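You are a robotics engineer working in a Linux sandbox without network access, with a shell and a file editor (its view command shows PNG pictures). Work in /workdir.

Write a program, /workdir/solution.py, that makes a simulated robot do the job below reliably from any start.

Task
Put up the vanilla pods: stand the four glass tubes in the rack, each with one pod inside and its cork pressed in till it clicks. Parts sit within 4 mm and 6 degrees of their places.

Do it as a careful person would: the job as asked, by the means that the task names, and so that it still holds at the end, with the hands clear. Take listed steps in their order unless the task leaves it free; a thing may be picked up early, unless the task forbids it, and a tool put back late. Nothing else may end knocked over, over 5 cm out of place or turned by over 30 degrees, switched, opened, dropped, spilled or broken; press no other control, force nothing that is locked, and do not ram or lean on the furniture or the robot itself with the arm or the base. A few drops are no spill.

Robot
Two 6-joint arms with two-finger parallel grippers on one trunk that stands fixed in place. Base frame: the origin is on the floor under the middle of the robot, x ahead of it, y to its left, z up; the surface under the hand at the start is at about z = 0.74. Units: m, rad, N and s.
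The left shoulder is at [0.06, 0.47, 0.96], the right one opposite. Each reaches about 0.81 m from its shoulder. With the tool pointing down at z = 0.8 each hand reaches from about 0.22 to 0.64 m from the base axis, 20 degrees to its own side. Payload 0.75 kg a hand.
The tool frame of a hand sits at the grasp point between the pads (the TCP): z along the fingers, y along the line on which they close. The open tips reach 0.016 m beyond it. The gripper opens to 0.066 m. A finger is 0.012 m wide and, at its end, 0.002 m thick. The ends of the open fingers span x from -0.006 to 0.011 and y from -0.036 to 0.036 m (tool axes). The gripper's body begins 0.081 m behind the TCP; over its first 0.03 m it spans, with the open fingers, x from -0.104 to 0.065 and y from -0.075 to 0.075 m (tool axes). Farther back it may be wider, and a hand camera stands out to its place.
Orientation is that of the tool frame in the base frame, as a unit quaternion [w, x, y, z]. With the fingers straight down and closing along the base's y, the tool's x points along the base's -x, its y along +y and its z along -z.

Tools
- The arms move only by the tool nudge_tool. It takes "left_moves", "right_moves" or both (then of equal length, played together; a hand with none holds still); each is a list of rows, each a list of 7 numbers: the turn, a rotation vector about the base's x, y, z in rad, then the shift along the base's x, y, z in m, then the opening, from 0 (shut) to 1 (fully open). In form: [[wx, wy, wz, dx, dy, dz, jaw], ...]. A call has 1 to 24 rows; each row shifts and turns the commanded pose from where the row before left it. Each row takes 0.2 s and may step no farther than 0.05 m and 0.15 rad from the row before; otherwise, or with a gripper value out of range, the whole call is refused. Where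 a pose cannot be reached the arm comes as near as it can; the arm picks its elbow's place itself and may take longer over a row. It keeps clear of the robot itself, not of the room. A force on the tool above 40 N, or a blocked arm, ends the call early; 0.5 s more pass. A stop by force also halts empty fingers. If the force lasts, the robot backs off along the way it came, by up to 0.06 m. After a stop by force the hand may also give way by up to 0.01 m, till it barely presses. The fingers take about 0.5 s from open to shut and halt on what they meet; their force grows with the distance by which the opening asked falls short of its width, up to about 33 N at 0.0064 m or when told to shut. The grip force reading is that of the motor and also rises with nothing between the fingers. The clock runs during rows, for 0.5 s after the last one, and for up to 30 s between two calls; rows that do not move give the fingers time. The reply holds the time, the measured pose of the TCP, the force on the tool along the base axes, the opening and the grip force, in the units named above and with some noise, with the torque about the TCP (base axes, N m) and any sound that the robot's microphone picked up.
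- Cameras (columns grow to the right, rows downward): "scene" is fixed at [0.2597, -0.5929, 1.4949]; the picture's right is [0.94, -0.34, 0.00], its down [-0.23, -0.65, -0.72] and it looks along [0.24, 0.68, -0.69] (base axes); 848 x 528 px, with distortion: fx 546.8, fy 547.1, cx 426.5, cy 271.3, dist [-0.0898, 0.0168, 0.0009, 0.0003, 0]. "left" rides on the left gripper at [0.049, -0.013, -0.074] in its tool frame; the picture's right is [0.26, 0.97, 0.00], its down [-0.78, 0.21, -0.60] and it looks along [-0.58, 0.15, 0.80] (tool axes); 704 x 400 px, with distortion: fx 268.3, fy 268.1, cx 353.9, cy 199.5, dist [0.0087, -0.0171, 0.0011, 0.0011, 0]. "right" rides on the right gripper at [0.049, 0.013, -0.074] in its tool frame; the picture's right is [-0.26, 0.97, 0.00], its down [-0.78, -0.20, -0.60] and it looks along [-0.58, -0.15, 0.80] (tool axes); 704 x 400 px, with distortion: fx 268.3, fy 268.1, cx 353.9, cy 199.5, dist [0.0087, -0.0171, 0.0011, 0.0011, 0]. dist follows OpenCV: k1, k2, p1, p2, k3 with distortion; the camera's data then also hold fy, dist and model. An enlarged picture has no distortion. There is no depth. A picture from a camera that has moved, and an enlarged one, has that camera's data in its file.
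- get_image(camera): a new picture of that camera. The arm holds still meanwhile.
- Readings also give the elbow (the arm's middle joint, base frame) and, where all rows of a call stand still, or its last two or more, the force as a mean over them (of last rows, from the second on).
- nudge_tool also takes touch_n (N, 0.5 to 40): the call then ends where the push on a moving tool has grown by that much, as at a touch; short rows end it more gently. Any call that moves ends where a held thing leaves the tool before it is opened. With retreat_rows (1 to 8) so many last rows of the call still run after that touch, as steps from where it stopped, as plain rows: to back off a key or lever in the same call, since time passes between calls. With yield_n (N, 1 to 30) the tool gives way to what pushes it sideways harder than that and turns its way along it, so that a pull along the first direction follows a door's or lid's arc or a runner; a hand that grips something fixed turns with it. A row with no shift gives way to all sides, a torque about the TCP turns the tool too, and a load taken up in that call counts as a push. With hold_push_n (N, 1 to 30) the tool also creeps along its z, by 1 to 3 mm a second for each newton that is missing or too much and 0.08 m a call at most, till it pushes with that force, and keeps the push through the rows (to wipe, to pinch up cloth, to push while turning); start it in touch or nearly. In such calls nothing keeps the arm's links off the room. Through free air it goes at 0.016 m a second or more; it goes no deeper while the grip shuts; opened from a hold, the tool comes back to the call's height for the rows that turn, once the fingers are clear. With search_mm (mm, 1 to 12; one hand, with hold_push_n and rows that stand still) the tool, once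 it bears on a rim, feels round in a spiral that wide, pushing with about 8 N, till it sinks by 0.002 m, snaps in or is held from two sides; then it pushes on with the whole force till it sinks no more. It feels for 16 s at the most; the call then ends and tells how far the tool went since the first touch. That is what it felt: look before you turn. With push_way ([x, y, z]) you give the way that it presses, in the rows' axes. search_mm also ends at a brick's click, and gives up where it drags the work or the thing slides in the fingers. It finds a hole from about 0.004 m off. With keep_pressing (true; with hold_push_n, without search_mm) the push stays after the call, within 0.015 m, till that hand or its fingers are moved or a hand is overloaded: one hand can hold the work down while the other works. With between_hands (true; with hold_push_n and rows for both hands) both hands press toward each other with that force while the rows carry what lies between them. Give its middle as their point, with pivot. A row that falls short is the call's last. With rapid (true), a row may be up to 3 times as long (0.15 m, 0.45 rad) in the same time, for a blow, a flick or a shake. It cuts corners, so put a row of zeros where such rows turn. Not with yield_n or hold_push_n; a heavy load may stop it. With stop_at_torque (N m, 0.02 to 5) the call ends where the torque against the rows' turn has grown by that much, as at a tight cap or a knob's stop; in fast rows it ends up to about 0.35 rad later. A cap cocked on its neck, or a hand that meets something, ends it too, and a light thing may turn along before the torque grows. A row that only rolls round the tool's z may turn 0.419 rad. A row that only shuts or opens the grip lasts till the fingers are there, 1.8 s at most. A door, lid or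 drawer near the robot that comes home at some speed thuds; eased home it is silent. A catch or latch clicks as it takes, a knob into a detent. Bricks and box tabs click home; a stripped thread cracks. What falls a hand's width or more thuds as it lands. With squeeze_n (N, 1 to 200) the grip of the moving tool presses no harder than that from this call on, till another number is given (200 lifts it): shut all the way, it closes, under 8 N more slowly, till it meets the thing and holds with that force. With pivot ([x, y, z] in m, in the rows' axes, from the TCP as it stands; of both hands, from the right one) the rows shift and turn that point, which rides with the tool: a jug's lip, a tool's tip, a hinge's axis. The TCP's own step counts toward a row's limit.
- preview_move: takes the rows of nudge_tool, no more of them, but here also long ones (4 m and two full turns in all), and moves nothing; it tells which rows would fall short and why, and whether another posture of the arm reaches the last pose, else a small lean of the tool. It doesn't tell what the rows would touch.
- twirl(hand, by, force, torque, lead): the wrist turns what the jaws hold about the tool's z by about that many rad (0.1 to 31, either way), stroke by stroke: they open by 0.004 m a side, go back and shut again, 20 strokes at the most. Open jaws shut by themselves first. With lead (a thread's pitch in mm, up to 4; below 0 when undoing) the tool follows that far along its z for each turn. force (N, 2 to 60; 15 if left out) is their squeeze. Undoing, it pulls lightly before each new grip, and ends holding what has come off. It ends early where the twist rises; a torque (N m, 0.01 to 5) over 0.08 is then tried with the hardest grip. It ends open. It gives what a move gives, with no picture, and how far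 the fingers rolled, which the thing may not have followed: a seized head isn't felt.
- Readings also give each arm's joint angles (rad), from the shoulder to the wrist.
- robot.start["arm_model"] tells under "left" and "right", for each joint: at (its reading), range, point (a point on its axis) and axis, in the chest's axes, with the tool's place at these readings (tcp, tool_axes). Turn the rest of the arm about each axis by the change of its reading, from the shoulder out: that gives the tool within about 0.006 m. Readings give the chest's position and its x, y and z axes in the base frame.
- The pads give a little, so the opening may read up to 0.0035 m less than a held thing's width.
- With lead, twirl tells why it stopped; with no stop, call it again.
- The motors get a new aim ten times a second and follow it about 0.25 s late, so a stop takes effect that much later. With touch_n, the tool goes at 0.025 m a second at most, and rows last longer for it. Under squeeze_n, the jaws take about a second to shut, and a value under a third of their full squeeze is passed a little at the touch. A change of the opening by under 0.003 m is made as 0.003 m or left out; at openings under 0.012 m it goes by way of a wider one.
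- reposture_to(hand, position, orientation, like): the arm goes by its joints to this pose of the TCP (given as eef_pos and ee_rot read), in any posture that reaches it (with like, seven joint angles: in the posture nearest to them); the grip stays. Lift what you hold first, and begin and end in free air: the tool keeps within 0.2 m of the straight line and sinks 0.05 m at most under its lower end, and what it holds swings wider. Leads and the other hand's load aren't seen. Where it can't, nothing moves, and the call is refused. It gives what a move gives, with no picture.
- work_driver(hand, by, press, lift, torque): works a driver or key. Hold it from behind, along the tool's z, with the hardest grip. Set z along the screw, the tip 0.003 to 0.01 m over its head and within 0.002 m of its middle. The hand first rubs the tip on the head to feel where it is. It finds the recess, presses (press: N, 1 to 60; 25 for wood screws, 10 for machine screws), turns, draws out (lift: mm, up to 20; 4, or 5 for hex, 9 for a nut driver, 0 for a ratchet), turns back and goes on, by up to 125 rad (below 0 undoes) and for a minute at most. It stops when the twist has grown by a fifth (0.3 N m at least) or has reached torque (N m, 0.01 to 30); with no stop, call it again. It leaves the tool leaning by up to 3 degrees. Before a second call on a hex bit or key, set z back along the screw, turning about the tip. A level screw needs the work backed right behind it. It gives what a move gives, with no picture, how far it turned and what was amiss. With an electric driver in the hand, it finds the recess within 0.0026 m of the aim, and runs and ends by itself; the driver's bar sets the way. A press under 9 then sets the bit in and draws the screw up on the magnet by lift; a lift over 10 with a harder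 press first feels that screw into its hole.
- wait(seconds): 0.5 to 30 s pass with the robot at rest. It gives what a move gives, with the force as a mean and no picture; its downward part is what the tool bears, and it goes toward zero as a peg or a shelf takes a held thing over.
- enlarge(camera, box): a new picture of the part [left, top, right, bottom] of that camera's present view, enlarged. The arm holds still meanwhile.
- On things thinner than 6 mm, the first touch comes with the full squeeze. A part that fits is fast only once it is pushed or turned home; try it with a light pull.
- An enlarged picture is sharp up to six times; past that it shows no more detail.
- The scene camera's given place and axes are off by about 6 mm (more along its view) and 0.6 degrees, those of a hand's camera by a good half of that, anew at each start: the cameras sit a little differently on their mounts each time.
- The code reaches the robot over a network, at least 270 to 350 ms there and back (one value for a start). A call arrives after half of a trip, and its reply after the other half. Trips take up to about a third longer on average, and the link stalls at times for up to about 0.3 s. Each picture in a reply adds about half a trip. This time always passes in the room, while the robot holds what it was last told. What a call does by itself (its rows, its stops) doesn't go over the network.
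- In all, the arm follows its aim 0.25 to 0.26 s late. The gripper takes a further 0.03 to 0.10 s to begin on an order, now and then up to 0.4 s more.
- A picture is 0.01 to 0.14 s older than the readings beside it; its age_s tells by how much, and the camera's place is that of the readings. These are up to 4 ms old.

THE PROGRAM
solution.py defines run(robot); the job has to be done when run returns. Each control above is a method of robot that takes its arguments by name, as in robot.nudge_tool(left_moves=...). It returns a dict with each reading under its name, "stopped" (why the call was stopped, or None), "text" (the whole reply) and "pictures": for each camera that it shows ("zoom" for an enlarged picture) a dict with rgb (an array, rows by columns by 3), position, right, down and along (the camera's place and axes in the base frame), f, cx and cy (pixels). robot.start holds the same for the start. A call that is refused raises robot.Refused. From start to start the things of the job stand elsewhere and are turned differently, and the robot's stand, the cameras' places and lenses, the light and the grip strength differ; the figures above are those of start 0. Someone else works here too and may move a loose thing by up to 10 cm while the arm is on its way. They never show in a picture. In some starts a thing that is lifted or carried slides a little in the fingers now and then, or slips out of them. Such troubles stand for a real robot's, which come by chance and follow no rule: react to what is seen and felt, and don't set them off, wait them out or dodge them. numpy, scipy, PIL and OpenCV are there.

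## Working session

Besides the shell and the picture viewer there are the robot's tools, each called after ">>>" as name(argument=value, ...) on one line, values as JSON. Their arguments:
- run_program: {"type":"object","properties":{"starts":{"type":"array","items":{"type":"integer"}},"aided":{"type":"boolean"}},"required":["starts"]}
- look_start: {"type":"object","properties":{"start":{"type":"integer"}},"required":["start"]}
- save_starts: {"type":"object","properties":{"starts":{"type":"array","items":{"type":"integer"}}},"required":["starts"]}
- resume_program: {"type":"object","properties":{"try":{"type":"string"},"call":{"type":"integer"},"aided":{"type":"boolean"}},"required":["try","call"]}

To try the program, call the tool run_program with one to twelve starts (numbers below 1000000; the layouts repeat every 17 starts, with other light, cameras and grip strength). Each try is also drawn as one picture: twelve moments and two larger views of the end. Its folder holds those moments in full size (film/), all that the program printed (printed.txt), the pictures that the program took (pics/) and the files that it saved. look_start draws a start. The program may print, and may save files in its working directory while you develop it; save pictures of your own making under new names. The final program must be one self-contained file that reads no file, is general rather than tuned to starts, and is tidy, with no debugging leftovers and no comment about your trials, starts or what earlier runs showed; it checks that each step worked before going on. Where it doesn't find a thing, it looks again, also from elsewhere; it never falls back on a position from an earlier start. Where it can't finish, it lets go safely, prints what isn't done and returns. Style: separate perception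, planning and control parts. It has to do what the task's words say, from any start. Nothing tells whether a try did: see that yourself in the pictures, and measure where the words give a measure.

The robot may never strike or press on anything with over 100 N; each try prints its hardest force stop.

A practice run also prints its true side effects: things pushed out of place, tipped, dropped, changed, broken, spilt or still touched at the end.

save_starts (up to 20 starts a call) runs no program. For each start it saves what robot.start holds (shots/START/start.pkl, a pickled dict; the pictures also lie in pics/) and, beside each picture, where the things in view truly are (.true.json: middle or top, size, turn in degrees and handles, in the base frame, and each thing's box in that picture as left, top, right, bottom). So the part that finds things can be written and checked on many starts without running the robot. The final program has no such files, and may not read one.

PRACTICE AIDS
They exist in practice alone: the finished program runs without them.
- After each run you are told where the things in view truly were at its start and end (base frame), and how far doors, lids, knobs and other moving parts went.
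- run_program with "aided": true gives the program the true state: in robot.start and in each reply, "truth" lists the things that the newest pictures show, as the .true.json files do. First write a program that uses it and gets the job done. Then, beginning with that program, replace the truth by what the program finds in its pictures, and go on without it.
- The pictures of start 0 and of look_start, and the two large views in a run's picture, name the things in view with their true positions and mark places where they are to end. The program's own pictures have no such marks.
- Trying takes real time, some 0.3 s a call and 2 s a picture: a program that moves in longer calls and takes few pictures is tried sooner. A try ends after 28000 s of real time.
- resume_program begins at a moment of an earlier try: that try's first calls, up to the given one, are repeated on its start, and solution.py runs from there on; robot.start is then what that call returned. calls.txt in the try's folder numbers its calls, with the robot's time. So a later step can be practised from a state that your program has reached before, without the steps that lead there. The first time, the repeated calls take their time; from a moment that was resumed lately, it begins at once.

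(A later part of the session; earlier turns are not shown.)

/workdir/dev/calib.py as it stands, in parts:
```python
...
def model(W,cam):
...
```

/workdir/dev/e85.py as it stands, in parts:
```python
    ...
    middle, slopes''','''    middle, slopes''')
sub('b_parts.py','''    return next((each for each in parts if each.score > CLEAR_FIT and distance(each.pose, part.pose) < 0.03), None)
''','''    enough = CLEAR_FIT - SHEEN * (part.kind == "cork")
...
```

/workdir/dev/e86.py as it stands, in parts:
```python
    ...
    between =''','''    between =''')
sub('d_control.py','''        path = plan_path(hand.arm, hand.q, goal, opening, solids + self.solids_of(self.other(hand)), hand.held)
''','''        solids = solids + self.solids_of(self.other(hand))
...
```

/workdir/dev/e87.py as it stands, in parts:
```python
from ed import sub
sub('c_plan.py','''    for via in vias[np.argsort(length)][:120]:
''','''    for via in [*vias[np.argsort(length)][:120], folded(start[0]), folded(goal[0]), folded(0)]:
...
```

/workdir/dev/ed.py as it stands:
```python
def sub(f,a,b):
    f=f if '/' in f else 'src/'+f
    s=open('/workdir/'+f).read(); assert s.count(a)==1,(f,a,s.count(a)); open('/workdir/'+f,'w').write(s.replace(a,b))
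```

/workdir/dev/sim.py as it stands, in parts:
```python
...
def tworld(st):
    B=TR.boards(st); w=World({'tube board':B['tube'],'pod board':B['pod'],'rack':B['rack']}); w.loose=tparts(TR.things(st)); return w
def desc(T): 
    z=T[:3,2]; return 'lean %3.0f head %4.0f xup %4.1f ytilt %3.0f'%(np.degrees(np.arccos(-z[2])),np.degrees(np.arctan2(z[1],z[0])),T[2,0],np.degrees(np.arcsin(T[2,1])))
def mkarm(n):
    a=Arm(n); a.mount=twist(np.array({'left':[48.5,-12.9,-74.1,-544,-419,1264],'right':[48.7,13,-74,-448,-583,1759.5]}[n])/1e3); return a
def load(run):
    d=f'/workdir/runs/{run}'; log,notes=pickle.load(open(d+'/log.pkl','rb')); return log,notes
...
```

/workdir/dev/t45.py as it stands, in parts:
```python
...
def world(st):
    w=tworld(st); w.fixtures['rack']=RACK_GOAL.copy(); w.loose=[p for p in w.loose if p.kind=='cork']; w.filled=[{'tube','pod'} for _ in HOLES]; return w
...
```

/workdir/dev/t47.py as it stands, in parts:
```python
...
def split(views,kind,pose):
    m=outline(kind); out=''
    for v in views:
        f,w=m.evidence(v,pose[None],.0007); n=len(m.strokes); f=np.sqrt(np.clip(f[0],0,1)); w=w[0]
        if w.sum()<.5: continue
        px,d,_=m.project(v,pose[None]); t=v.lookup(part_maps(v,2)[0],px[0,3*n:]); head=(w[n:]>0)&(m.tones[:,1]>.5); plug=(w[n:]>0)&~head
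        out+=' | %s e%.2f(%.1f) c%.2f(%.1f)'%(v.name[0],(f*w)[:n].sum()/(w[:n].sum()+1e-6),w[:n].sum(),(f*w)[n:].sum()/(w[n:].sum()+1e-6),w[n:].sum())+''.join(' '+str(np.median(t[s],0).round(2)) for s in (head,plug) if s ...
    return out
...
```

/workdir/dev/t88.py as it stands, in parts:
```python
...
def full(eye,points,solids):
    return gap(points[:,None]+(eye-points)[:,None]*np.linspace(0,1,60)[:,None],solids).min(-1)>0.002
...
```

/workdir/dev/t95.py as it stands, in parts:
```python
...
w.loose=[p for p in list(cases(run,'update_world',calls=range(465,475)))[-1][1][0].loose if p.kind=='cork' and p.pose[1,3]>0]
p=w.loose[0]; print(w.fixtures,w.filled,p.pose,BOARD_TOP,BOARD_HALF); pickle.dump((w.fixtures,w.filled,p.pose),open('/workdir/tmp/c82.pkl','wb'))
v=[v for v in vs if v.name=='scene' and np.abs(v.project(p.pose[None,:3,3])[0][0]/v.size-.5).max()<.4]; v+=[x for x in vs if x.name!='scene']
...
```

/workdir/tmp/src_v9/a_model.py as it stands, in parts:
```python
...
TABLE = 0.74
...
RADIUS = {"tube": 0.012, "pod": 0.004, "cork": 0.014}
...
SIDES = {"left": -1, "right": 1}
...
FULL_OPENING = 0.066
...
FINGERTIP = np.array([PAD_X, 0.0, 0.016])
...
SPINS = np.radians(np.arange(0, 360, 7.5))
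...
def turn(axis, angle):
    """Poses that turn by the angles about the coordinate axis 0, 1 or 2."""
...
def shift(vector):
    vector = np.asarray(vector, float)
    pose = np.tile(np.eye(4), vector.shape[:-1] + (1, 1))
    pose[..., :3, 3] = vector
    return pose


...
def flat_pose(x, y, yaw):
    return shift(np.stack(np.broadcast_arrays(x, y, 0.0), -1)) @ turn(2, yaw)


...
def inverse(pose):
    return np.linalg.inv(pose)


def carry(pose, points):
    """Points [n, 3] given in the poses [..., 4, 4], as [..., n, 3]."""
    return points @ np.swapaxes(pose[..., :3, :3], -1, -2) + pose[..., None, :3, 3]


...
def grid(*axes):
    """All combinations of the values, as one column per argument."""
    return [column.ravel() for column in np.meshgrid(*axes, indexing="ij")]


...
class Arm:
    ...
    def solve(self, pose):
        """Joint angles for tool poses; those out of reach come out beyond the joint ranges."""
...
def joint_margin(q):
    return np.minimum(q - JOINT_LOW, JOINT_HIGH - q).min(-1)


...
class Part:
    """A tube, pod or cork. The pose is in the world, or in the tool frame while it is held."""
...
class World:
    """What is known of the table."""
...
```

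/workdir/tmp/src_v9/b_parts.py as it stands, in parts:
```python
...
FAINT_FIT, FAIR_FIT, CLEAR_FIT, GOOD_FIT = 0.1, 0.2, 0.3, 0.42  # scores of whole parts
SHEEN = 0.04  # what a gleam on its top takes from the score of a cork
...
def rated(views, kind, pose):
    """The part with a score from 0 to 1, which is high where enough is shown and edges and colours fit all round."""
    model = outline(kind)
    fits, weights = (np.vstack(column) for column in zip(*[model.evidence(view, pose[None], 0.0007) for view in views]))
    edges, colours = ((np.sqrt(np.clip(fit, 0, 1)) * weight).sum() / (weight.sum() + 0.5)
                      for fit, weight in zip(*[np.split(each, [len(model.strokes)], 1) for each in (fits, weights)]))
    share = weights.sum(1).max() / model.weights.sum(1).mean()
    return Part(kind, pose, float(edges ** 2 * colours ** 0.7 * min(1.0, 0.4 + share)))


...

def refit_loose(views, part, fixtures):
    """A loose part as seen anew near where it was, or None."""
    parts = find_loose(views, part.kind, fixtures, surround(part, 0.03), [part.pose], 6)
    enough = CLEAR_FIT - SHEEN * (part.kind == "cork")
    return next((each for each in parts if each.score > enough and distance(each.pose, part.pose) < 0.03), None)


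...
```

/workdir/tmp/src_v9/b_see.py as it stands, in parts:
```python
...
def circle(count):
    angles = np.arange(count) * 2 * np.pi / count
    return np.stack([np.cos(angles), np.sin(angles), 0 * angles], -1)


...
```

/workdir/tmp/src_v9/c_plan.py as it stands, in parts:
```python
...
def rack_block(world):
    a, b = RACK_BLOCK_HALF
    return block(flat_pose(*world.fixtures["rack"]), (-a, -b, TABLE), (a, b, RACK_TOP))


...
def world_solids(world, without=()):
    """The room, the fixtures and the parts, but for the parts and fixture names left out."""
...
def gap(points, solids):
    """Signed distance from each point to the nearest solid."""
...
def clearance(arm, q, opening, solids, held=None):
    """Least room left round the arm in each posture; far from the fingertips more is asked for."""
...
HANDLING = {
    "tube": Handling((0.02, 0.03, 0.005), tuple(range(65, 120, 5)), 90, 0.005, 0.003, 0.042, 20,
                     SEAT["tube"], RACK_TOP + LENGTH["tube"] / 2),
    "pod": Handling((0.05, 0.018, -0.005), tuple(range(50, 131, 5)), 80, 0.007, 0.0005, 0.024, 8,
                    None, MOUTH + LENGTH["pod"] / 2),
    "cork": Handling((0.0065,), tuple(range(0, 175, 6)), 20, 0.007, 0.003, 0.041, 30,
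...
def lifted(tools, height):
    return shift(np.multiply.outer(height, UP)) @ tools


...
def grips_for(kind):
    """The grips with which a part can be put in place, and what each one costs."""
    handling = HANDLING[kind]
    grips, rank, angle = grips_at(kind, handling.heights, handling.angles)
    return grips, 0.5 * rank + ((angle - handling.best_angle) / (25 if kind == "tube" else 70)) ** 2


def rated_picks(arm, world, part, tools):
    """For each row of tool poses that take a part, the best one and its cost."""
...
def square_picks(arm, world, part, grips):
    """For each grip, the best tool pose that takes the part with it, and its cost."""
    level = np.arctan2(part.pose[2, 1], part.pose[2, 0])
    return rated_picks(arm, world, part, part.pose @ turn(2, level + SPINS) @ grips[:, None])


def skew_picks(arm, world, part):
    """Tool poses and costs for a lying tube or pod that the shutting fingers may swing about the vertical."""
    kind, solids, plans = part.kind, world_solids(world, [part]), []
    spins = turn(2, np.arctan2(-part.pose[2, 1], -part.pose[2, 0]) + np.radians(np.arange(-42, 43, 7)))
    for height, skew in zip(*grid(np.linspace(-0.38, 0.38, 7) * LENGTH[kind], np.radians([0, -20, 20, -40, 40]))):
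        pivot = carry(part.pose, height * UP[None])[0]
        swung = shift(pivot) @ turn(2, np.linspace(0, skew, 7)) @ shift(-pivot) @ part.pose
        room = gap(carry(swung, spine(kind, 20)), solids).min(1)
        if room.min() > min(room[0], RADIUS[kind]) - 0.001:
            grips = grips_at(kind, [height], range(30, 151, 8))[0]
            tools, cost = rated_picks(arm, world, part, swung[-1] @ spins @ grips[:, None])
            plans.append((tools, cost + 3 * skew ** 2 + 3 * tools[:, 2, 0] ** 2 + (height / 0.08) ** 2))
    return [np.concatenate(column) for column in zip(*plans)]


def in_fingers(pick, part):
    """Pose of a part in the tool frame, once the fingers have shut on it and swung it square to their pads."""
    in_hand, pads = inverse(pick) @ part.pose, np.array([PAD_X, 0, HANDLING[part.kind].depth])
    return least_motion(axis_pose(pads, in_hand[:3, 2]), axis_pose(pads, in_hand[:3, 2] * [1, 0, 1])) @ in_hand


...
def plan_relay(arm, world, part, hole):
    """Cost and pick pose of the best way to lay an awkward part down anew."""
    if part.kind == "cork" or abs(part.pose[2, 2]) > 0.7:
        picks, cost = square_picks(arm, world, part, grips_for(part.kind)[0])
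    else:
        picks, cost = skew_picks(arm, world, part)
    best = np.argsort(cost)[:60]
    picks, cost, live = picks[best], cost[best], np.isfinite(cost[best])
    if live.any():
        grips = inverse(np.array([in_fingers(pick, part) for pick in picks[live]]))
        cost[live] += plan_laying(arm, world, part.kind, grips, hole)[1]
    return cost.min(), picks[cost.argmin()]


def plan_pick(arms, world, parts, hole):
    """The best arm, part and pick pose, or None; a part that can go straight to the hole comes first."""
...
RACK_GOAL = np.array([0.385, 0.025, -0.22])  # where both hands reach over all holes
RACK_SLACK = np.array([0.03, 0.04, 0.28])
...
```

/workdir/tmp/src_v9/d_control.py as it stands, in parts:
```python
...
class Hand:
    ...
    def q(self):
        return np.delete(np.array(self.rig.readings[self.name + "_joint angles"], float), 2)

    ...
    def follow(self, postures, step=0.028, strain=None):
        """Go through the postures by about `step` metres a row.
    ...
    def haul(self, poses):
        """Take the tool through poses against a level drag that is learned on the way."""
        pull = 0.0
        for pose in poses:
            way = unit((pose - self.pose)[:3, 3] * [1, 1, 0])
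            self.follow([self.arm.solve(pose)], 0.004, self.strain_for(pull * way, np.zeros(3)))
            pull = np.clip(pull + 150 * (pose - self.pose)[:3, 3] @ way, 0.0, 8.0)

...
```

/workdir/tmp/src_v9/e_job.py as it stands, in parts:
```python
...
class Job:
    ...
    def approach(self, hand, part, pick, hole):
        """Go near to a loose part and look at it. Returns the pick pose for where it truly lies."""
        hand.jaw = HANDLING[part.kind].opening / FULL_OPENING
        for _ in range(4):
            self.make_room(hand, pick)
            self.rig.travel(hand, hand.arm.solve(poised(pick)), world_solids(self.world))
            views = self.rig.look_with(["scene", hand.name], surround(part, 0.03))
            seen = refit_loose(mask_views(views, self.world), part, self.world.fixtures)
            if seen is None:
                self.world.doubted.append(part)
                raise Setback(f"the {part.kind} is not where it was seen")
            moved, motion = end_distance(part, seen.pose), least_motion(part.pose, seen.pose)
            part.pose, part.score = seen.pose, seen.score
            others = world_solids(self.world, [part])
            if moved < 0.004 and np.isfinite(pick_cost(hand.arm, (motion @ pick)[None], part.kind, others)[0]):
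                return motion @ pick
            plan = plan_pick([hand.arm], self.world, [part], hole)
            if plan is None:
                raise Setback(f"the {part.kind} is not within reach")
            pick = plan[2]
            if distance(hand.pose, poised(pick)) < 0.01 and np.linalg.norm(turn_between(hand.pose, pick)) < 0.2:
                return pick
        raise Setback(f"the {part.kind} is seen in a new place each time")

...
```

View /workdir/tmp/a.png

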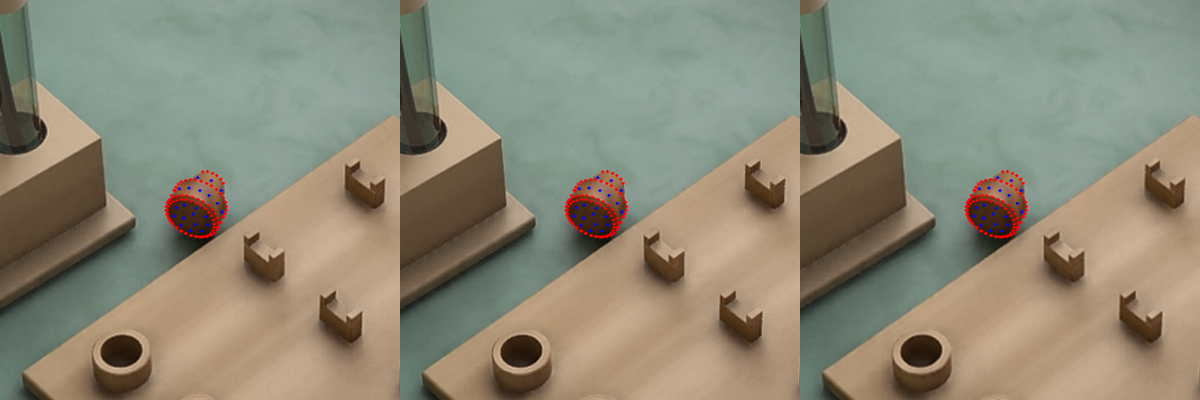

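```bash
cd /workdir/dev; python show.py 026_start86 466 475 | cut -c1-150;  python show.py 026_start86 523 530 | cut -c1-150; grep -h "  width" ../runs/02[2-6]*/spy.txt | awk '{print int($3)}' | sort -n | uniq -c | tr '\n' ';'; grep -n "GRIP_WIDTH" ../src/*.py
```

```text
466 enlarge left
467 1426 l 6 [548.5 382.  797.3] lag [ -1 -16  -5   1  -4  -2] F [ 2 -1  1] w42.5 
468 1427 l 4 [548.7 381.4 797.2] lag [ -1 -14 -11   1   4  -5] F [-3  1  1] w42.5 
469 1429 l 4 [549.5 381.3 798.3] lag [ -1 -14 -11   1   4  -5] F [-1  0  0] w42.5 
   settle 2 [-1.2  0.9 -1.8] [-0.2  0.2 -0.9] [-0.1  0.2  0.1]
470 1431 l 7 [549.3 384.1 770.5] lag [ -2 -17  -6   0  -1  -4] F [-3  1 -1] w42.5 
   settle 0 [-0.4 -0.6 -0.8] [-0.4 -0.6 -0.8] [0.  0.2 0. ]
471 1433 l 4 [549.4 383.9 770.5] lag [ -2 -17  -6  -1   0  21] F [ 7 -1  0] w27.2 
472 1434 l 1 [549.8 384.  771.5] lag [ -1 -12  -9   2   3   6] F [-8  2  1] w26.9 
473 1436 l 2 [550.  383.4 771. ] lag [ -1 -14  -7  -1   3   5] F [-1  0  2] w41.8 
474 1438 l 9 [549.5 378.6 826.3] lag [  3 -27  -3  -2  -3   5] F [-5  1 -3] w41.8 
   > survey []
523 1620 l 7 [542.7 260.9 776.6] lag [  0 -17  -5  -3   0   4] F [-3  1 -1] w42.5 
524 1622 l 4 [541.7 261.2 772.4] lag [ -2 -24  -9   1   8   1] F [ 6 -3 -3] w42.5 
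525 1624 l 4 [541.  261.6 772.3] lag [ -2 -24  -9   1   8   1] F [ 3 -2 -3] w42.5 
   settle 2 [ 2.2 -0.7  4.9] [ 0.5 -0.1  0.6] [-0.5 -0.6 -0. ]
526 1626 l 4 [541.  263.1 772.3] lag [  0 -24  -9   3   5  23] F [ 8 -3  0] w27.5 
527 1627 l 1 [540.6 263.3 773.5] lag [ -2 -22  -8   1   1  10] F [-6  2  0] w27.2 
528 1628 l 2 [541.6 263.8 774.1] lag [ -1 -22  -6   3   1   1] F [ 3  0 -2] w42.2 
529 1631 l 8 [537.  261.4 829.5] lag [ -2 -28 -10  -2   2   4] F [ 2 -1 -3] w42.2 
   > survey []
      5 3;      5 4;     39 5;     86 6;      3 20;     18 21;    110 22;      1 23;     44 25;    114 26;../src/e_job.py:8:GRIP_WIDTH = {"tube": (0.019, 0.027), "pod": (0.002, 0.011), "cork": (0.022, 0.031)}
../src/e_job.py:208:                self.take_hold(hand, pick, handling.squeeze, GRIP_WIDTH[kind])
../src/e_job.py:220:        if hand.held and hand.opening < GRIP_WIDTH[hand.held.kind][0] / 2:
```

```bash
cd /workdir/dev; grep -n "^RADIUS\|^LENGTH\|^CORK_TILTS\|^SPINS\|^LABEL\b" ../src/*.py; cat > e88.py <<'EOF'
from ed import sub
sub('b_parts.py','''    edges, colours = ((np.sqrt(np.clip(fit, 0, 1)) * weight).sum() / (weight.sum() + 0.5)
                      for fit, weight in zip(*[np.split(each, [len(model.strokes)], 1) for each in (fits, weights)]))
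''','''
    def mean_fit(columns, least=0.0):
        shown = weights[:, columns]
        return (np.maximum(np.sqrt(np.clip(fits[:, columns], 0, 1)), least) * shown).sum() / (shown.sum() + 0.5)

    edges = mean_fit(np.s_[:len(model.strokes)])
    # Gleam may spoil the tone of a tube's small label; very clear edges make up for that.
    colours = mean_fit(np.s_[len(model.strokes):], 2.5 * (edges - 0.6) * (kind == "tube"))
''')
sub('b_parts.py','''def refit_loose(views, part, fixtures):''','''def refit_loose(views, part, fixtures, enough):''')
sub('b_parts.py','''    enough = CLEAR_FIT - SHEEN * (part.kind == "cork")
''','''    enough -= SHEEN * (part.kind == "cork")
''')
sub('e_job.py','''        hand.jaw = HANDLING[part.kind].opening / FULL_OPENING
''','''        hand.jaw = HANDLING[part.kind].opening / FULL_OPENING
        enough = CLEAR_FIT if self.setbacks[part.kind, hole] < 2 else FAIR_FIT
''')
sub('e_job.py','part, self.world.fixtures)\n            if seen is None','part, self.world.fixtures, enough)\n            if seen is None')
sub('c_plan.py','''        if room.min() > min(room[0], RADIUS[kind]) - 0.001:
''','''        if not skew or room.min() > np.clip(room[0], RADIUS[kind] - 0.004, RADIUS[kind]) - 0.001:
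''')
sub('c_plan.py','''def in_fingers(''','''def tight_picks(arm, world, part):
    """Tool poses and costs for a part in a tight place: also higher up, off centre, or askew about the vertical."""
    level = np.arctan2(part.pose[2, 1], part.pose[2, 0])
    square = part.pose @ turn(2, level + SPINS) @ grips_for(part.kind)[0][:, None]
    square = square[square[..., 2, 2] < -0.5]
    middle, plans = shift(part.pose[:3, 3]), []
    for skew, aside, lift in zip(*grid(np.radians([0, -20, 20, -35, 35]), (0, -0.003, 0.003), (0, 0.003, 0.005))):
        tools = lifted(middle @ turn(2, skew) @ inverse(middle) @ square @ shift([0, aside, 0]), lift)
        tools, cost = rated_picks(arm, world, part, tools[:, None])
        plans.append((tools, cost + 6 * skew ** 2 + (aside / 0.004) ** 2 + (lift / 0.004) ** 2))
    return [np.concatenate(column) for column in zip(*plans)]


def in_fingers(''')
sub('c_plan.py','''        picks, cost = square_picks(arm, world, part, grips_for(part.kind)[0])
    else:''','''        picks, cost = square_picks(arm, world, part, grips_for(part.kind)[0])
        if part.kind == "cork" and not np.isfinite(cost).any():
            picks, cost = tight_picks(arm, world, part)
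    else:''')
sub('d_control.py','''            self.follow([self.arm.solve(pose)], 0.004, self.strain_for''','''            step = 0.004 if self.q[2] < 1.0 else 0.008  # a stretched elbow makes friction read as force
            self.follow([self.arm.solve(pose)], step, self.strain_for''')
EOF
python e88.py; cat > t96.py <<'EOF'
from sim import *
arms=[mkarm(n) for n in SIDES]
F,filled,pose=pickle.load(open('/workdir/tmp/c82.pkl','rb')); p=Part('cork',pose); w=World(F,[p],filled)
def rep(w,p,a,T):
    tips=carry(T,FINGERTIP[None])[0]; return '%s %s tips %s skew %.0f room %.1f'%(a.name,desc(T),(1e3*(tips-p.pose[:3,3])).round(1),np.degrees(np.arcsin(T[:3,1]@p.pose[:3,2])),1e3*clearance(a,a.solve(T),.041,world_solids(w,[p])))
t=time.time(); a,_,T=plan_pick(arms,w,[p],0); print(rep(w,p,a,T),'%.1fs'%(time.time()-t))
rng=np.random.default_rng(int(sys.argv[1])); t0=time.time(); import collections; H=collections.Counter(); tp=tight_picks
while time.time()-t0<100:
    st=int(rng.integers(17)); w=tworld(st); w.fixtures['rack']=RACK_GOAL+RACK_SLACK*rng.normal(0,.4,3); w.filled=[{'tube','pod'} for _ in range(4)]
    tilt=rng.choice([0,64,90,180]); xy=rng.uniform([.27,-.35],[.7,.15]); pose=flat_pose(*xy,rng.uniform(0,6.3))@turn(1,np.radians(tilt)); pose[2,3]=TABLE+(.013 if tilt!=90 else .014)
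    g=gap(pose[None,:3,3]*[1,1,0]+[0,0,.744],world_solids(World(w.fixtures))[1:])[0]
    if not .010<g<.03: continue
    p=Part('cork',pose); w.loose=[p]
    tight_picks=lambda arm,world,part:(np.zeros((1,4,4)),np.array([np.inf])); old=plan_pick(arms,w,[p],0) is not None; tight_picks=tp
    new=old or plan_pick(arms,w,[p],0); H[old,bool(new)]+=1
    if not old: print(st,xy.round(3),tilt,'g %.0f'%(1e3*g),'rack %.0f'%(1e3*gap(pose[None,:3,3],[rack_block(w)])[0]),new and rep(w,p,new[0],new[2]),flush=True)
print(H)
EOF
(python t96.py 1 > ../tmp/o1.txt 2>&1 &); python t96.py 2 | tail -22; sleep 8; tail -1 ../tmp/o1.txt
```

```text
../src/a_model.py:34:LENGTH = {"tube": 0.165, "pod": 0.136, "cork": 0.026}
../src/a_model.py:35:RADIUS = {"tube": 0.012, "pod": 0.004, "cork": 0.014}
../src/a_model.py:36:LABEL = (0.0435, 0.0615)
../src/a_model.py:38:CORK_TILTS = (0, 64, 90, 180)  # degrees at which a cork rests on a flat top
../src/a_model.py:57:SPINS = np.radians(np.arange(0, 360, 7.5))
right lean  37 head   44 xup -0.6 ytilt  -7 tips [ 0.1 -1.5 -4.2] skew 20 room 2.5 31.7s
14 [0.674 0.026] 64 g 19 rack 187 None
Counter({(True, True): 18, (False, False): 1})
Counter({(True, True): 10, (False, False): 1})
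```

```bash
cd /workdir/dev; cat > e89.py <<'EOF'
from ed import sub
sub('c_plan.py','''    square = square[square[..., 2, 2] < -0.5]
    middle, plans = shift(part.pose[:3, 3]), []
    for skew, aside, lift in zip(*grid(np.radians([0, -20, 20, -35, 35]), (0, -0.003, 0.003), (0, 0.003, 0.005))):
''','''    square = square[(square[..., 2, 2] < -0.5) & (joint_margin(arm.solve(square)) > 0)]
    middle, plans = shift(part.pose[:3, 3]), []
    for skew, aside, lift in zip(*grid(np.radians([0, -18, 18, -35, 35]), (0, -0.003, 0.003), (0, 0.004))):
''')
sub('c_plan.py','''            picks, cost = tight_picks(arm, world, part)
''','''            picks, cost = map(np.concatenate, zip((picks, cost), tight_picks(arm, world, part)))
''')
EOF
python e89.py; sed -i 's/t0<100/t0<70/' t96.py; (python t96.py 3 > ../tmp/o1.txt 2>&1 &); python t96.py 4 | tail -12; sleep 5; tail -12 ../tmp/o1.txt; grep -n "refit_loose" spy.py rec.py; sed -n '/^def refit_held/,$p' ../src/b_parts.py | tail -n +16
```

```text
right lean  37 head   42 xup -0.6 ytilt  -7 tips [ 0.  -1.5 -3.2] skew 18 room 2.3 28.2s
15 [ 0.674 -0.059] 64 g 21 rack 217 None
Counter({(True, True): 9, (False, False): 1})
right lean  37 head   42 xup -0.6 ytilt  -7 tips [ 0.  -1.5 -3.2] skew 18 room 2.3 28.3s
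12 [ 0.666 -0.069] 64 g 26 rack 163 None
Counter({(True, True): 6, (False, False): 1})
spy.py:61:spied('refit_loose',lambda r,b,v,p,f: say('  near',p.kind,None if r is None else '%.2f moved %.1f %s'%(r.score,1e3*end_distance(p,r.pose),err(v,p.kind,r.pose))))
    poses[:, :3, 3] += (along[:, None] * poses[:, :3, 2] + aside[:, None] * tool[:3, 1]
                        + across[:, None] * np.cross(tool[:3, 1], poses[:, :3, 2]))
    starts = [tool @ held.pose, *leading_poses(scoring(views, kind, 0.0013, prior), poses, kind, 3)]
    part = rated(views, kind, fit_part(views, kind, starts, prior))
    return Part(kind, inverse(tool) @ part.pose, part.score) if part.score > FAIR_FIT else None


def fit_seated(views, kind, seat):
    """A tube or cork that stands upright at its seat or a little beside it."""
    def prior(poses):
        return -0.5 * (((poses[:, :3, 3] - seat[:3, 3]) / [0.003, 0.003, 0.002]) ** 2).sum(1)

    place, views = np.zeros(3), views_of(views, seat @ shift(np.mean(LABEL) * (kind == "tube") * UP))
    for reach, spread in ((0.0016, 0.003), (0.001, 0.0012), (0.0006, 0.0006)):
        score = scoring(views, kind, reach, prior)
        place = climb(lambda rows: score(shift(rows) @ seat), place, [spread] * 3, 3, 80)[0]
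    return rated(views, kind, shift(place) @ seat)


def register(view, world, kind, hole):
    """Correct a view's pose by what a part of the kind is put into. Returns whether that worked."""
    if kind == "tube":
        return register_on_rack(view, world.fixtures["rack"])
    view.hide_behind(rack_block(world))
    return register_on_tube(view, world.seat("tube", hole))


def register_on_tube(view, seat):
    """Shift a view's pose so that it shows a standing tube right at its seat. Returns whether that worked."""
    tube = fit_seated([view], "tube", seat)
    view.pose = seat @ inverse(tube.pose) @ view.pose
    return tube.score > 0.12


def pod_shadow(view, seat):
    """How much darker than beside it the darkest line down a standing tube is; None if too little is shown."""
    way = view.pose[:3, 3] - seat[:3, 3]
    across = unit(np.cross(UP, way))
    low, high = grid(*[np.arange(-0.008, 0.0081, 0.001)] * 2)
    share = np.linspace(0, 1, 16)
    aside = (np.outer(low, 1 - share) + np.outer(high, share))[..., None] + [-0.005, -0.0012, 0.0012, 0.005]
    heights = RACK_TOP + 0.008 + 0.066 * share - seat[2, 3]
    pixels, depth = view.project(seat[:3, 3] + aside[..., None] * across + heights[:, None, None] * UP)
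    shown = view.shows(pixels, depth).all((0, 2))
    if shown.sum() < 10 or abs(unit(way)[2]) > 0.8:
        return None
    light = tones_at(view, pixels[:, shown], 0.0006 * view.focal / depth.mean())[..., 0]
    darker = np.minimum(light[..., 0], light[..., 3]) - np.maximum(light[..., 1], light[..., 2])
    return float(np.median(darker, 1).max())


def find_contents(views, world, hole):
    """What a hole holds. Less evidence is asked for what is known to be there."""
    known = world.filled[hole]
    tube, cork = (fit_seated(views, kind, world.seat(kind, hole)) for kind in ("tube", "cork"))
    if tube.score < (0.05 if "tube" in known else 0.15):
        return set()
    shadows = [shadow for shadow in (pod_shadow(view, tube.pose) for view in views) if shadow is not None]
    has_pod = max(shadows) > (0.12 if "pod" in known else 0.2) if shadows else "pod" in known
    has_cork = cork.score > (0.12 if "cork" in known else 0.3)
    return {"tube"} | ({"pod"} if has_pod else set()) | ({"cork"} | known & {"click"} if has_cork else set())


def hide_behind_rack(views, world):
    for view in views:
        view.hide_behind(rack_block(world))
    return views


def mask_views(views, world):
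    """Note in the views what the rack, its tubes and the leaflet hide, and the dark sides of the boards."""
    tubes = [block(world.seat("tube", hole), (-0.013, -0.013, -0.08), (0.013, 0.013, 0.098))
             for hole, kinds in enumerate(world.filled) if kinds]
    for view, solid in itertools.product(views, [rack_block(world), *LEAFLET, *tubes]):
        view.hide_behind(solid)
    for view, (name, place) in itertools.product(views, world.fixtures.items()):
        a, b = np.add(BOARD_HALF.get(name, RACK_FOOT_HALF), 0.001)
        view.hide_behind(block(flat_pose(*place), (-a, -b, TABLE - 0.003), (a, b, BOARD_TOP + 0.004)), -0.05, True)
    return views


def update_world(world, views, held_kinds):
    """Find what is in each hole, and as many loose parts as are neither there nor held."""
    hide_behind_rack(views, world)
    world.filled = [find_contents(views, world, hole) for hole in range(len(HOLES))]
    mask_views(views, world)
    known, world.loose = world.loose, []
    for kind in KINDS:
        count = sum(kind not in kinds for kinds in world.filled) - held_kinds.count(kind)
        guesses = [part.pose for part in known if part.kind == kind]
        if count > 0:
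            parts = find_loose(views, kind, world.fixtures, WORK_AREA, guesses)
            world.loose += weigh_doubts(parts, world, views[0].pose[:3, 3])[:count]
```

```bash
cd /workdir/dev; sed -i 's/lambda r,b,v,p,f: say(.  near./lambda r,b,v,p,f,e: say("  near"/' spy.py; grep -n "near" spy.py | head -3; cat > t97.py <<'EOF'
from show import *
import glob,re,collections
# corks as first seen, in the pod board's frame
P=[]
for d in sorted(glob.glob('/workdir/runs/02[2-6]_*')+glob.glob('/workdir/runs/019_*')):
    run=os.path.basename(d)
    try: log,notes=load(run)
    except Exception: continue
    n=[n for n in notes if n[1]=='see' and n[2]=='update_world']
    if not n: continue
    w=n[0][3][0]; B=inverse(flat_pose(*w[1]['pod board']))
    P+=[carry(B,p[2][None,:3,3])[0] for p in w[2] if p[1]=='cork' and p[3]>.35]
P=np.array(P); print(len(P),P.min(0),P.max(0))
img=np.full((500,500,3),255,np.uint8); cv2.rectangle(img,(250-125,250-110),(250+125,250+110),(0,0,0))
for p in P: cv2.circle(img,(int(250+1e3*p[0]),int(250-1e3*p[1])),3,(0,0,255),-1)
cv2.imwrite('/workdir/tmp/a.png',img)
EOF
python t97.py
```

```text
21:def t_near(views,name,pos):
25:    c,t=t_near(views,kind,pose[:3,3]); tilt='%.0f'%np.degrees(np.arccos(np.clip(pose[2,2],-1,1)))
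49:    c,t=t_near(views,'tube rack',np.zeros(3)); rk=w.fixtures['rack']Traceback (most recent call last):
  File "/workdir/dev/t97.py", line 13, in <module>
    P=np.array(P); print(len(P),P.min(0),P.max(0))
                                ~~~~~^^^
    return umr_minimum(a, axis, None, out, keepdims, initial, where)
ValueError: zero-size array to reduction operation minimum which has no identity
```

View /workdir/tmp/a.png

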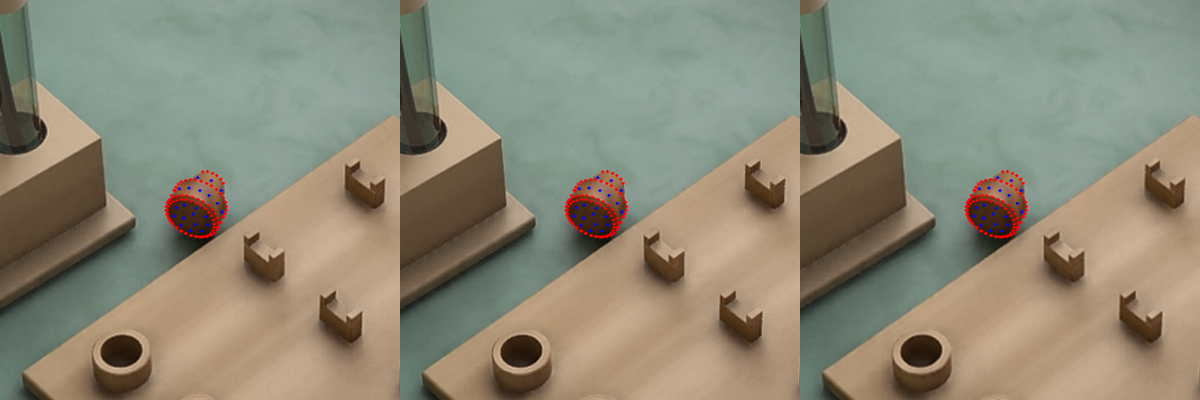

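```bash
cd /workdir/dev; sed -i 's/w=n\[0\]\[3\]\[0\]/w=n[1][3][0]/' t97.py; python t97.py; cat > t98.py <<'EOF'
from sim import *
import collections
arms=[mkarm(n) for n in SIDES][::-1]; rng=np.random.default_rng(int(sys.argv[1])); t0=time.time(); H=collections.Counter(); W=[tworld(s) for s in range(17)]
while time.time()-t0<float(sys.argv[2]):
    st=int(rng.integers(17)); w=W[st]; w.fixtures['rack']=RACK_GOAL+RACK_SLACK*rng.normal(0,.4,3)+[0,.05*(st==14),0]; w.filled=[{'tube','pod'} for _ in range(4)]
    tilt=rng.choice([0,64,90,180]); loc=rng.uniform([-.2,-.19],[.15,.19]); xy=carry(flat_pose(*w.fixtures['pod board']),np.r_[loc,0][None])[0,:2]
    pose=flat_pose(*xy,rng.uniform(0,6.3))@turn(1,np.radians(tilt)); pose[2,3]=TABLE+(.013 if tilt!=90 else .014)
    if gap(pose[None,:3,3]*[1,1,0]+[0,0,.744],world_solids(World(w.fixtures))[1:])[0]<.013: continue
    p=Part('cork',pose,.5); w.loose=[p]
    a=any(np.isfinite(square_picks(x,w,p,grips_for('cork')[0])[1]).any() for x in arms); b=a or any(np.isfinite(tight_picks(x,w,p)[1]).any() for x in arms); H[a,b]+=1
    if not b: print(st,'loc',loc.round(2),'xy',xy.round(3),tilt,'axis head %.0f'%np.degrees(np.arctan2(pose[1,2],pose[0,2])),'rack %.0f'%(1e3*gap(pose[None,:3,3],[rack_block(w)])[0]),flush=True)
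print(H)
EOF
(python t98.py 1 60 > ../tmp/o1.txt 2>&1 &); python t98.py 2 60 | tail -16; sleep 4; tail -16 ../tmp/o1.txt
```

```text
165 [-0.2076 -0.1696  0.7524] [0.1056 0.1927 0.7771]
5 loc [0.1  0.17] xy [ 0.657 -0.026] 64 axis head -37 rack 160
0 loc [0.14 0.17] xy [0.712 0.028] 64 axis head 160 rack 202
8 loc [0.14 0.18] xy [ 0.711 -0.002] 90 axis head 151 rack 242
3 loc [0.08 0.17] xy [ 0.64  -0.023] 180 axis head -33 rack 152
4 loc [0.15 0.08] xy [ 0.714 -0.121] 180 axis head 155 rack 257
1 loc [0.15 0.05] xy [ 0.716 -0.148] 0 axis head 0 rack 277
8 loc [0.08 0.18] xy [ 0.645 -0.002] 64 axis head 150 rack 130
1 loc [0.09 0.15] xy [ 0.658 -0.049] 0 axis head 0 rack 177
15 loc [0.15 0.06] xy [ 0.711 -0.124] 180 axis head -26 rack 267
Counter({(True, True): 118, (False, False): 9, (False, True): 3})
7 loc [0.08 0.18] xy [ 0.67 -0.05] 180 axis head 54 rack 184
5 loc [0.13 0.15] xy [ 0.685 -0.044] 180 axis head -102 rack 213
9 loc [0.1  0.16] xy [0.671 0.008] 180 axis head -132 rack 202
3 loc [0.11 0.15] xy [ 0.673 -0.042] 180 axis head 9 rack 182
9 loc [-0.06  0.14] xy [ 0.503 -0.014] 0 axis head 0 rack 24
13 loc [0.13 0.17] xy [ 0.693 -0.034] 90 axis head 175 rack 208
9 loc [0.13 0.12] xy [ 0.702 -0.027] 180 axis head 163 rack 221
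5 loc [0.11 0.19] xy [ 0.67  -0.012] 90 axis head 120 rack 156
15 loc [0.12 0.16] xy [ 0.672 -0.028] 64 axis head -35 rack 202
1 loc [0.12 0.16] xy [ 0.686 -0.043] 90 axis head -82 rack 184
8 loc [0.06 0.13] xy [ 0.63 -0.05] 180 axis head -142 rack 152
10 loc [0.12 0.19] xy [ 0.689 -0.064] 0 axis head 0 rack 192
5 loc [0.14 0.09] xy [ 0.7   -0.109] 64 axis head -160 rack 238
11 loc [0.09 0.18] xy [ 0.681 -0.06 ] 0 axis head 0 rack 181
Counter({(True, True): 128, (False, False): 14, (False, True): 2})
```

View /workdir/tmp/a.png

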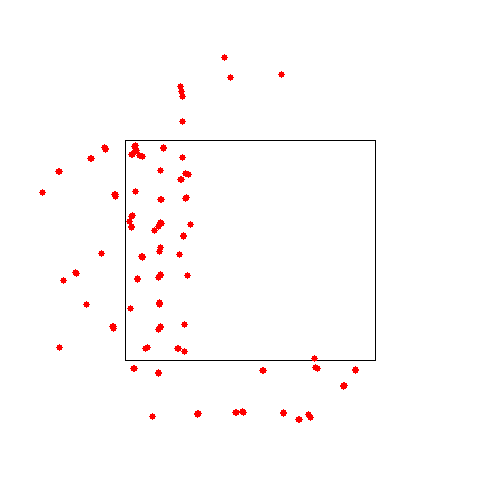

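```bash
cd /workdir && awk 'length>120' src/*.py | head; ls tmp | grep src_; cp -r src tmp/src_v10; cat dev/build.sh; cat dev/spy.py | head -120; wc -l src/*.py
```

```text
src_v1
src_v2
src_v3
src_v4
src_v5
src_v6
src_v7
src_v8
src_v9
#!/bin/bash
cd /workdir/src; cat a_model.py b_see.py b_parts.py c_plan.py d_control.py $(ls e_job.py 2>/dev/null) > ../solution.py
for f in "$@"; do cat ../dev/$f.py >> ../solution.py; done
python -c "import ast;ast.parse(open('../solution.py').read())"; wc -l ../solution.py


# ---- dev: notes on every perception call and job step
import copy
KN={'glass tube':'tube','whole vanilla pod':'pod','cork':'cork'}
CAP=12; G=np.eye(4); SPY=open('spy.txt','w')
def say(*a): print(len(REC.log)-1,*a,file=SPY,flush=True)
def mm(v): return '['+' '.join('%.1f'%x for x in np.asarray(v)*1e3)+']'
_look=Rig.look
def look(self,name,points=None):
    v=_look(self,name,points)
    if v is not None: v.truth=self.readings.get('truth'); v.call=len(REC.log)-1; v.name=name
    return v
Rig.look=look
def t_all(views):
    out=[]
    for v in views[::-1]:
        for t in v.truth or []:
            if not any(o['name']==t['name'] and np.linalg.norm(np.subtract(o['centre'],t['centre']))<.004 for o in out): out.append(t)
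    return out
def t_near(views,name,pos):
    T=[(carry(G,np.array([t['centre']]))[0],t) for t in t_all(views) if KN.get(t['name'],t['name'])==name]
    return min(T,key=lambda e:np.linalg.norm(e[0]-pos)) if T else (None,None)
def err(views,kind,pose):
    c,t=t_near(views,kind,pose[:3,3]); tilt='%.0f'%np.degrees(np.arccos(np.clip(pose[2,2],-1,1)))
    return 'at'+mm(pose[:3,3])+' tilt '+tilt if c is None else 'err'+mm(pose[:3,3]-c)+' tilt %s/%s'%(tilt,t['tilt'])
def plain(a):
    if isinstance(a,View): return ('view',a.call,a.pose.copy())
    if isinstance(a,Part): return ('part',a.kind,a.pose.copy(),a.score)
    if isinstance(a,World): return ('world',copy.deepcopy(a.fixtures),[plain(p) for p in a.loose],copy.deepcopy(a.filled),copy.deepcopy(a.misses))
    if isinstance(a,Hand): return a.name
    if isinstance(a,(list,tuple)): return [plain(b) for b in a]
    if callable(a): return None
    return copy.deepcopy(a)
def spied(name,tell):
    f=globals()[name]
    def g(*a,**k):
        before=plain(a); r=f(*a,**k); REC.note('see',name,before,plain(r),plain(a)); tell(r,before,*a); return r
    globals()[name]=g
def t_cal(r,b,views,fixtures):
    global G
    T={t['name']:t for t in t_all(views)}; names={'rack':'tube rack','tube board':'tube board','pod board':'pod board'}
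    if all(n in T for n in names.values()):
        A=np.array([T[names[n]]['centre'][:2] for n in fixtures]); B=np.array([fixtures[n][:2] for n in fixtures]); a=A-A.mean(0); b=B-B.mean(0)
        yaw=np.arctan2((a[:,0]*b[:,1]-a[:,1]*b[:,0]).sum(),(a*b).sum()); G=flat_pose(*B.mean(0),yaw)@flat_pose(*-A.mean(0),0)
    REC.note('G',G); say('  calibrate',r,mm(G[:2,3]))
spied('calibrate',t_cal)
def t_world(r,b,w,views,held):
    c,t=t_near(views,'tube rack',np.zeros(3)); rk=w.fixtures['rack']
    say('  world rack',rk.round(3),'' if c is None else mm(rk[:2]-c[:2]),'|'.join(''.join(s[0] if s!='click' else '!' for s in STAGES if s in f) for f in w.filled))
    for k in KINDS:
        if any(p.kind==k for p in w.loose): say('   ',k,'; '.join('%.2f %s'%(p.score,err(views,k,p.pose)) for p in w.loose if p.kind==k))
spied('update_world',t_world)
def t_cont(r,b,views,w,h):
    if not(r or w.filled[h]): return
    vs=views; t,c=(fit_seated(vs,k,w.seat(k,h)) for k in('tube','cork'))
    say('    hole',h,'tube %.2f cork %.2f'%(t.score,c.score),'shadow',['%s %.2f'%(v.name[0],s) for v in vs for s in [pod_shadow(v,t.pose)] if s is not None])
spied('find_contents',t_cont)
spied('follow_fixture',lambda r,b,v,n,p: r is p or say('  moved',n,(r-p).round(3)))
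spied('refit_rack',lambda r,b,v,p: say('  rack',None if r is None else mm(r-p)))
spied('refit_loose',lambda r,b,v,p,f,e: say("  near",p.kind,None if r is None else '%.2f moved %.1f %s'%(r.score,1e3*end_distance(p,r.pose),err(v,p.kind,r.pose))))
def t_reg(r,b,v,at):
    c=at[:3,3] if at.ndim==2 else np.r_[at[:2],RACK_TOP]; w=c-v.pose[:3,3]
    say('   reg',v.name,r,mm(carry(v.pose@inverse(b[0][2]),c[None])[0]-c),'head %.0f'%np.degrees(np.arctan2(w[1],w[0])))
spied('register_on_rack',t_reg); spied('register_on_tube',t_reg)
def t_held(r,b,views,held,tool):
    if r is None: return say('  held None')
    W=tool@r.pose; rel=''
    if held.kind!='tube':
        c,t=t_near(views,'tube',W[:3,3])
        if c is not None: s=min((JOB.world.seat('tube',h) for h in range(4)),key=lambda s:distance(s,W))[:3,3]; rel='tube off '+mm(s-c)
    say('  held %s %.2f foot moved'%(held.kind,r.score),mm(carry(tool,(foot(r)-foot(held))[None])[0]-tool[:3,3]),err(views,held.kind,W),rel)
spied('refit_held',t_held)
def stepped(name,f):
    def g(self,*a,**k):
        global JOB
        JOB=self; args=[x.name if isinstance(x,Hand) else x for x in a if isinstance(x,(Hand,int,str))]
        REC.note('job',name,args,time.process_time())
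        if name in('choose','draw_rack','survey','lay_down','put_in','press'): REC.note('state',name,plain(self.world),[plain(h.held) for h in self.hands],[h.q for h in self.hands])
        if name not in('lower','let_go','choose'): say(name,*args,'t=%.0f cpu=%.0f'%(self.rig.readings['t'],time.process_time()))
        try: r=f(self,*a,**k)
        except Setback as s:
            if not hasattr(s,'told'): s.told=say('SETBACK in',name,s)
            if sum(self.setbacks.values())>=CAP: raise RuntimeError('dev cap')
            REC.save(); raise
        if name=='calibrate': REC.note('cal',{h.name:h.arm.errors.copy() for h in self.hands},self.rig.scene.errors.copy(),copy.deepcopy(self.world.fixtures),{h.name:h.arm.mount for h in self.hands},[x.cast for x in [self.rig.scene]+[h.arm for h in self.hands]])
        if name=='lower': say('  lower',r,mm((a[0].pose-a[1])[:3,3]))
        if name=='choose': say('  chose',r[0].name,mm(r[1].pose[:3,3]),'lean %.0f angle %.0f'%tuple(np.degrees(np.arccos([-r[2][2,2],-r[2][:3,2]@r[1].pose[:3,2]]))))
        if name=='fetch': say('  width',*['%.1f'%(1e3*h.opening) for h in self.hands if h.held])
        if name in('survey','put_in'): REC.save()
        return r
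    return g
for _n in ('calibrate','survey','search','draw_rack','choose','fetch','lay_down','lower','press','put_in','wind_up'): setattr(Job,_n,stepped(_n,getattr(Job,_n)))
_settle=Hand.settle
def settle(self,pose,point=np.zeros(3),tolerance=.001):
    n=len(REC.log); e0=(carry(self.pose,point[None])-carry(pose,point[None]))[0]; _settle(self,pose,point,tolerance)
    REC.note('settle',len(REC.log)-n,tolerance,e0,(carry(self.pose,point[None])-carry(pose,point[None]))[0],turn_between(pose,self.pose))
Hand.settle=settle
_call=Rig.call
def call(self,tool,**k):
    r=_call(self,tool,**k)
    for l in r['text'].splitlines():
        if l.startswith(('heard','stopped')): say('   ',l[:100],np.round(r.get('left_ft_force',0)),np.round(r.get('right_ft_force',0)))
    return r
Rig.call=call
   284 src/a_model.py
   497 src/b_parts.py
   352 src/b_see.py
   583 src/c_plan.py
   222 src/d_control.py
   446 src/e_job.py
  2384 total
```

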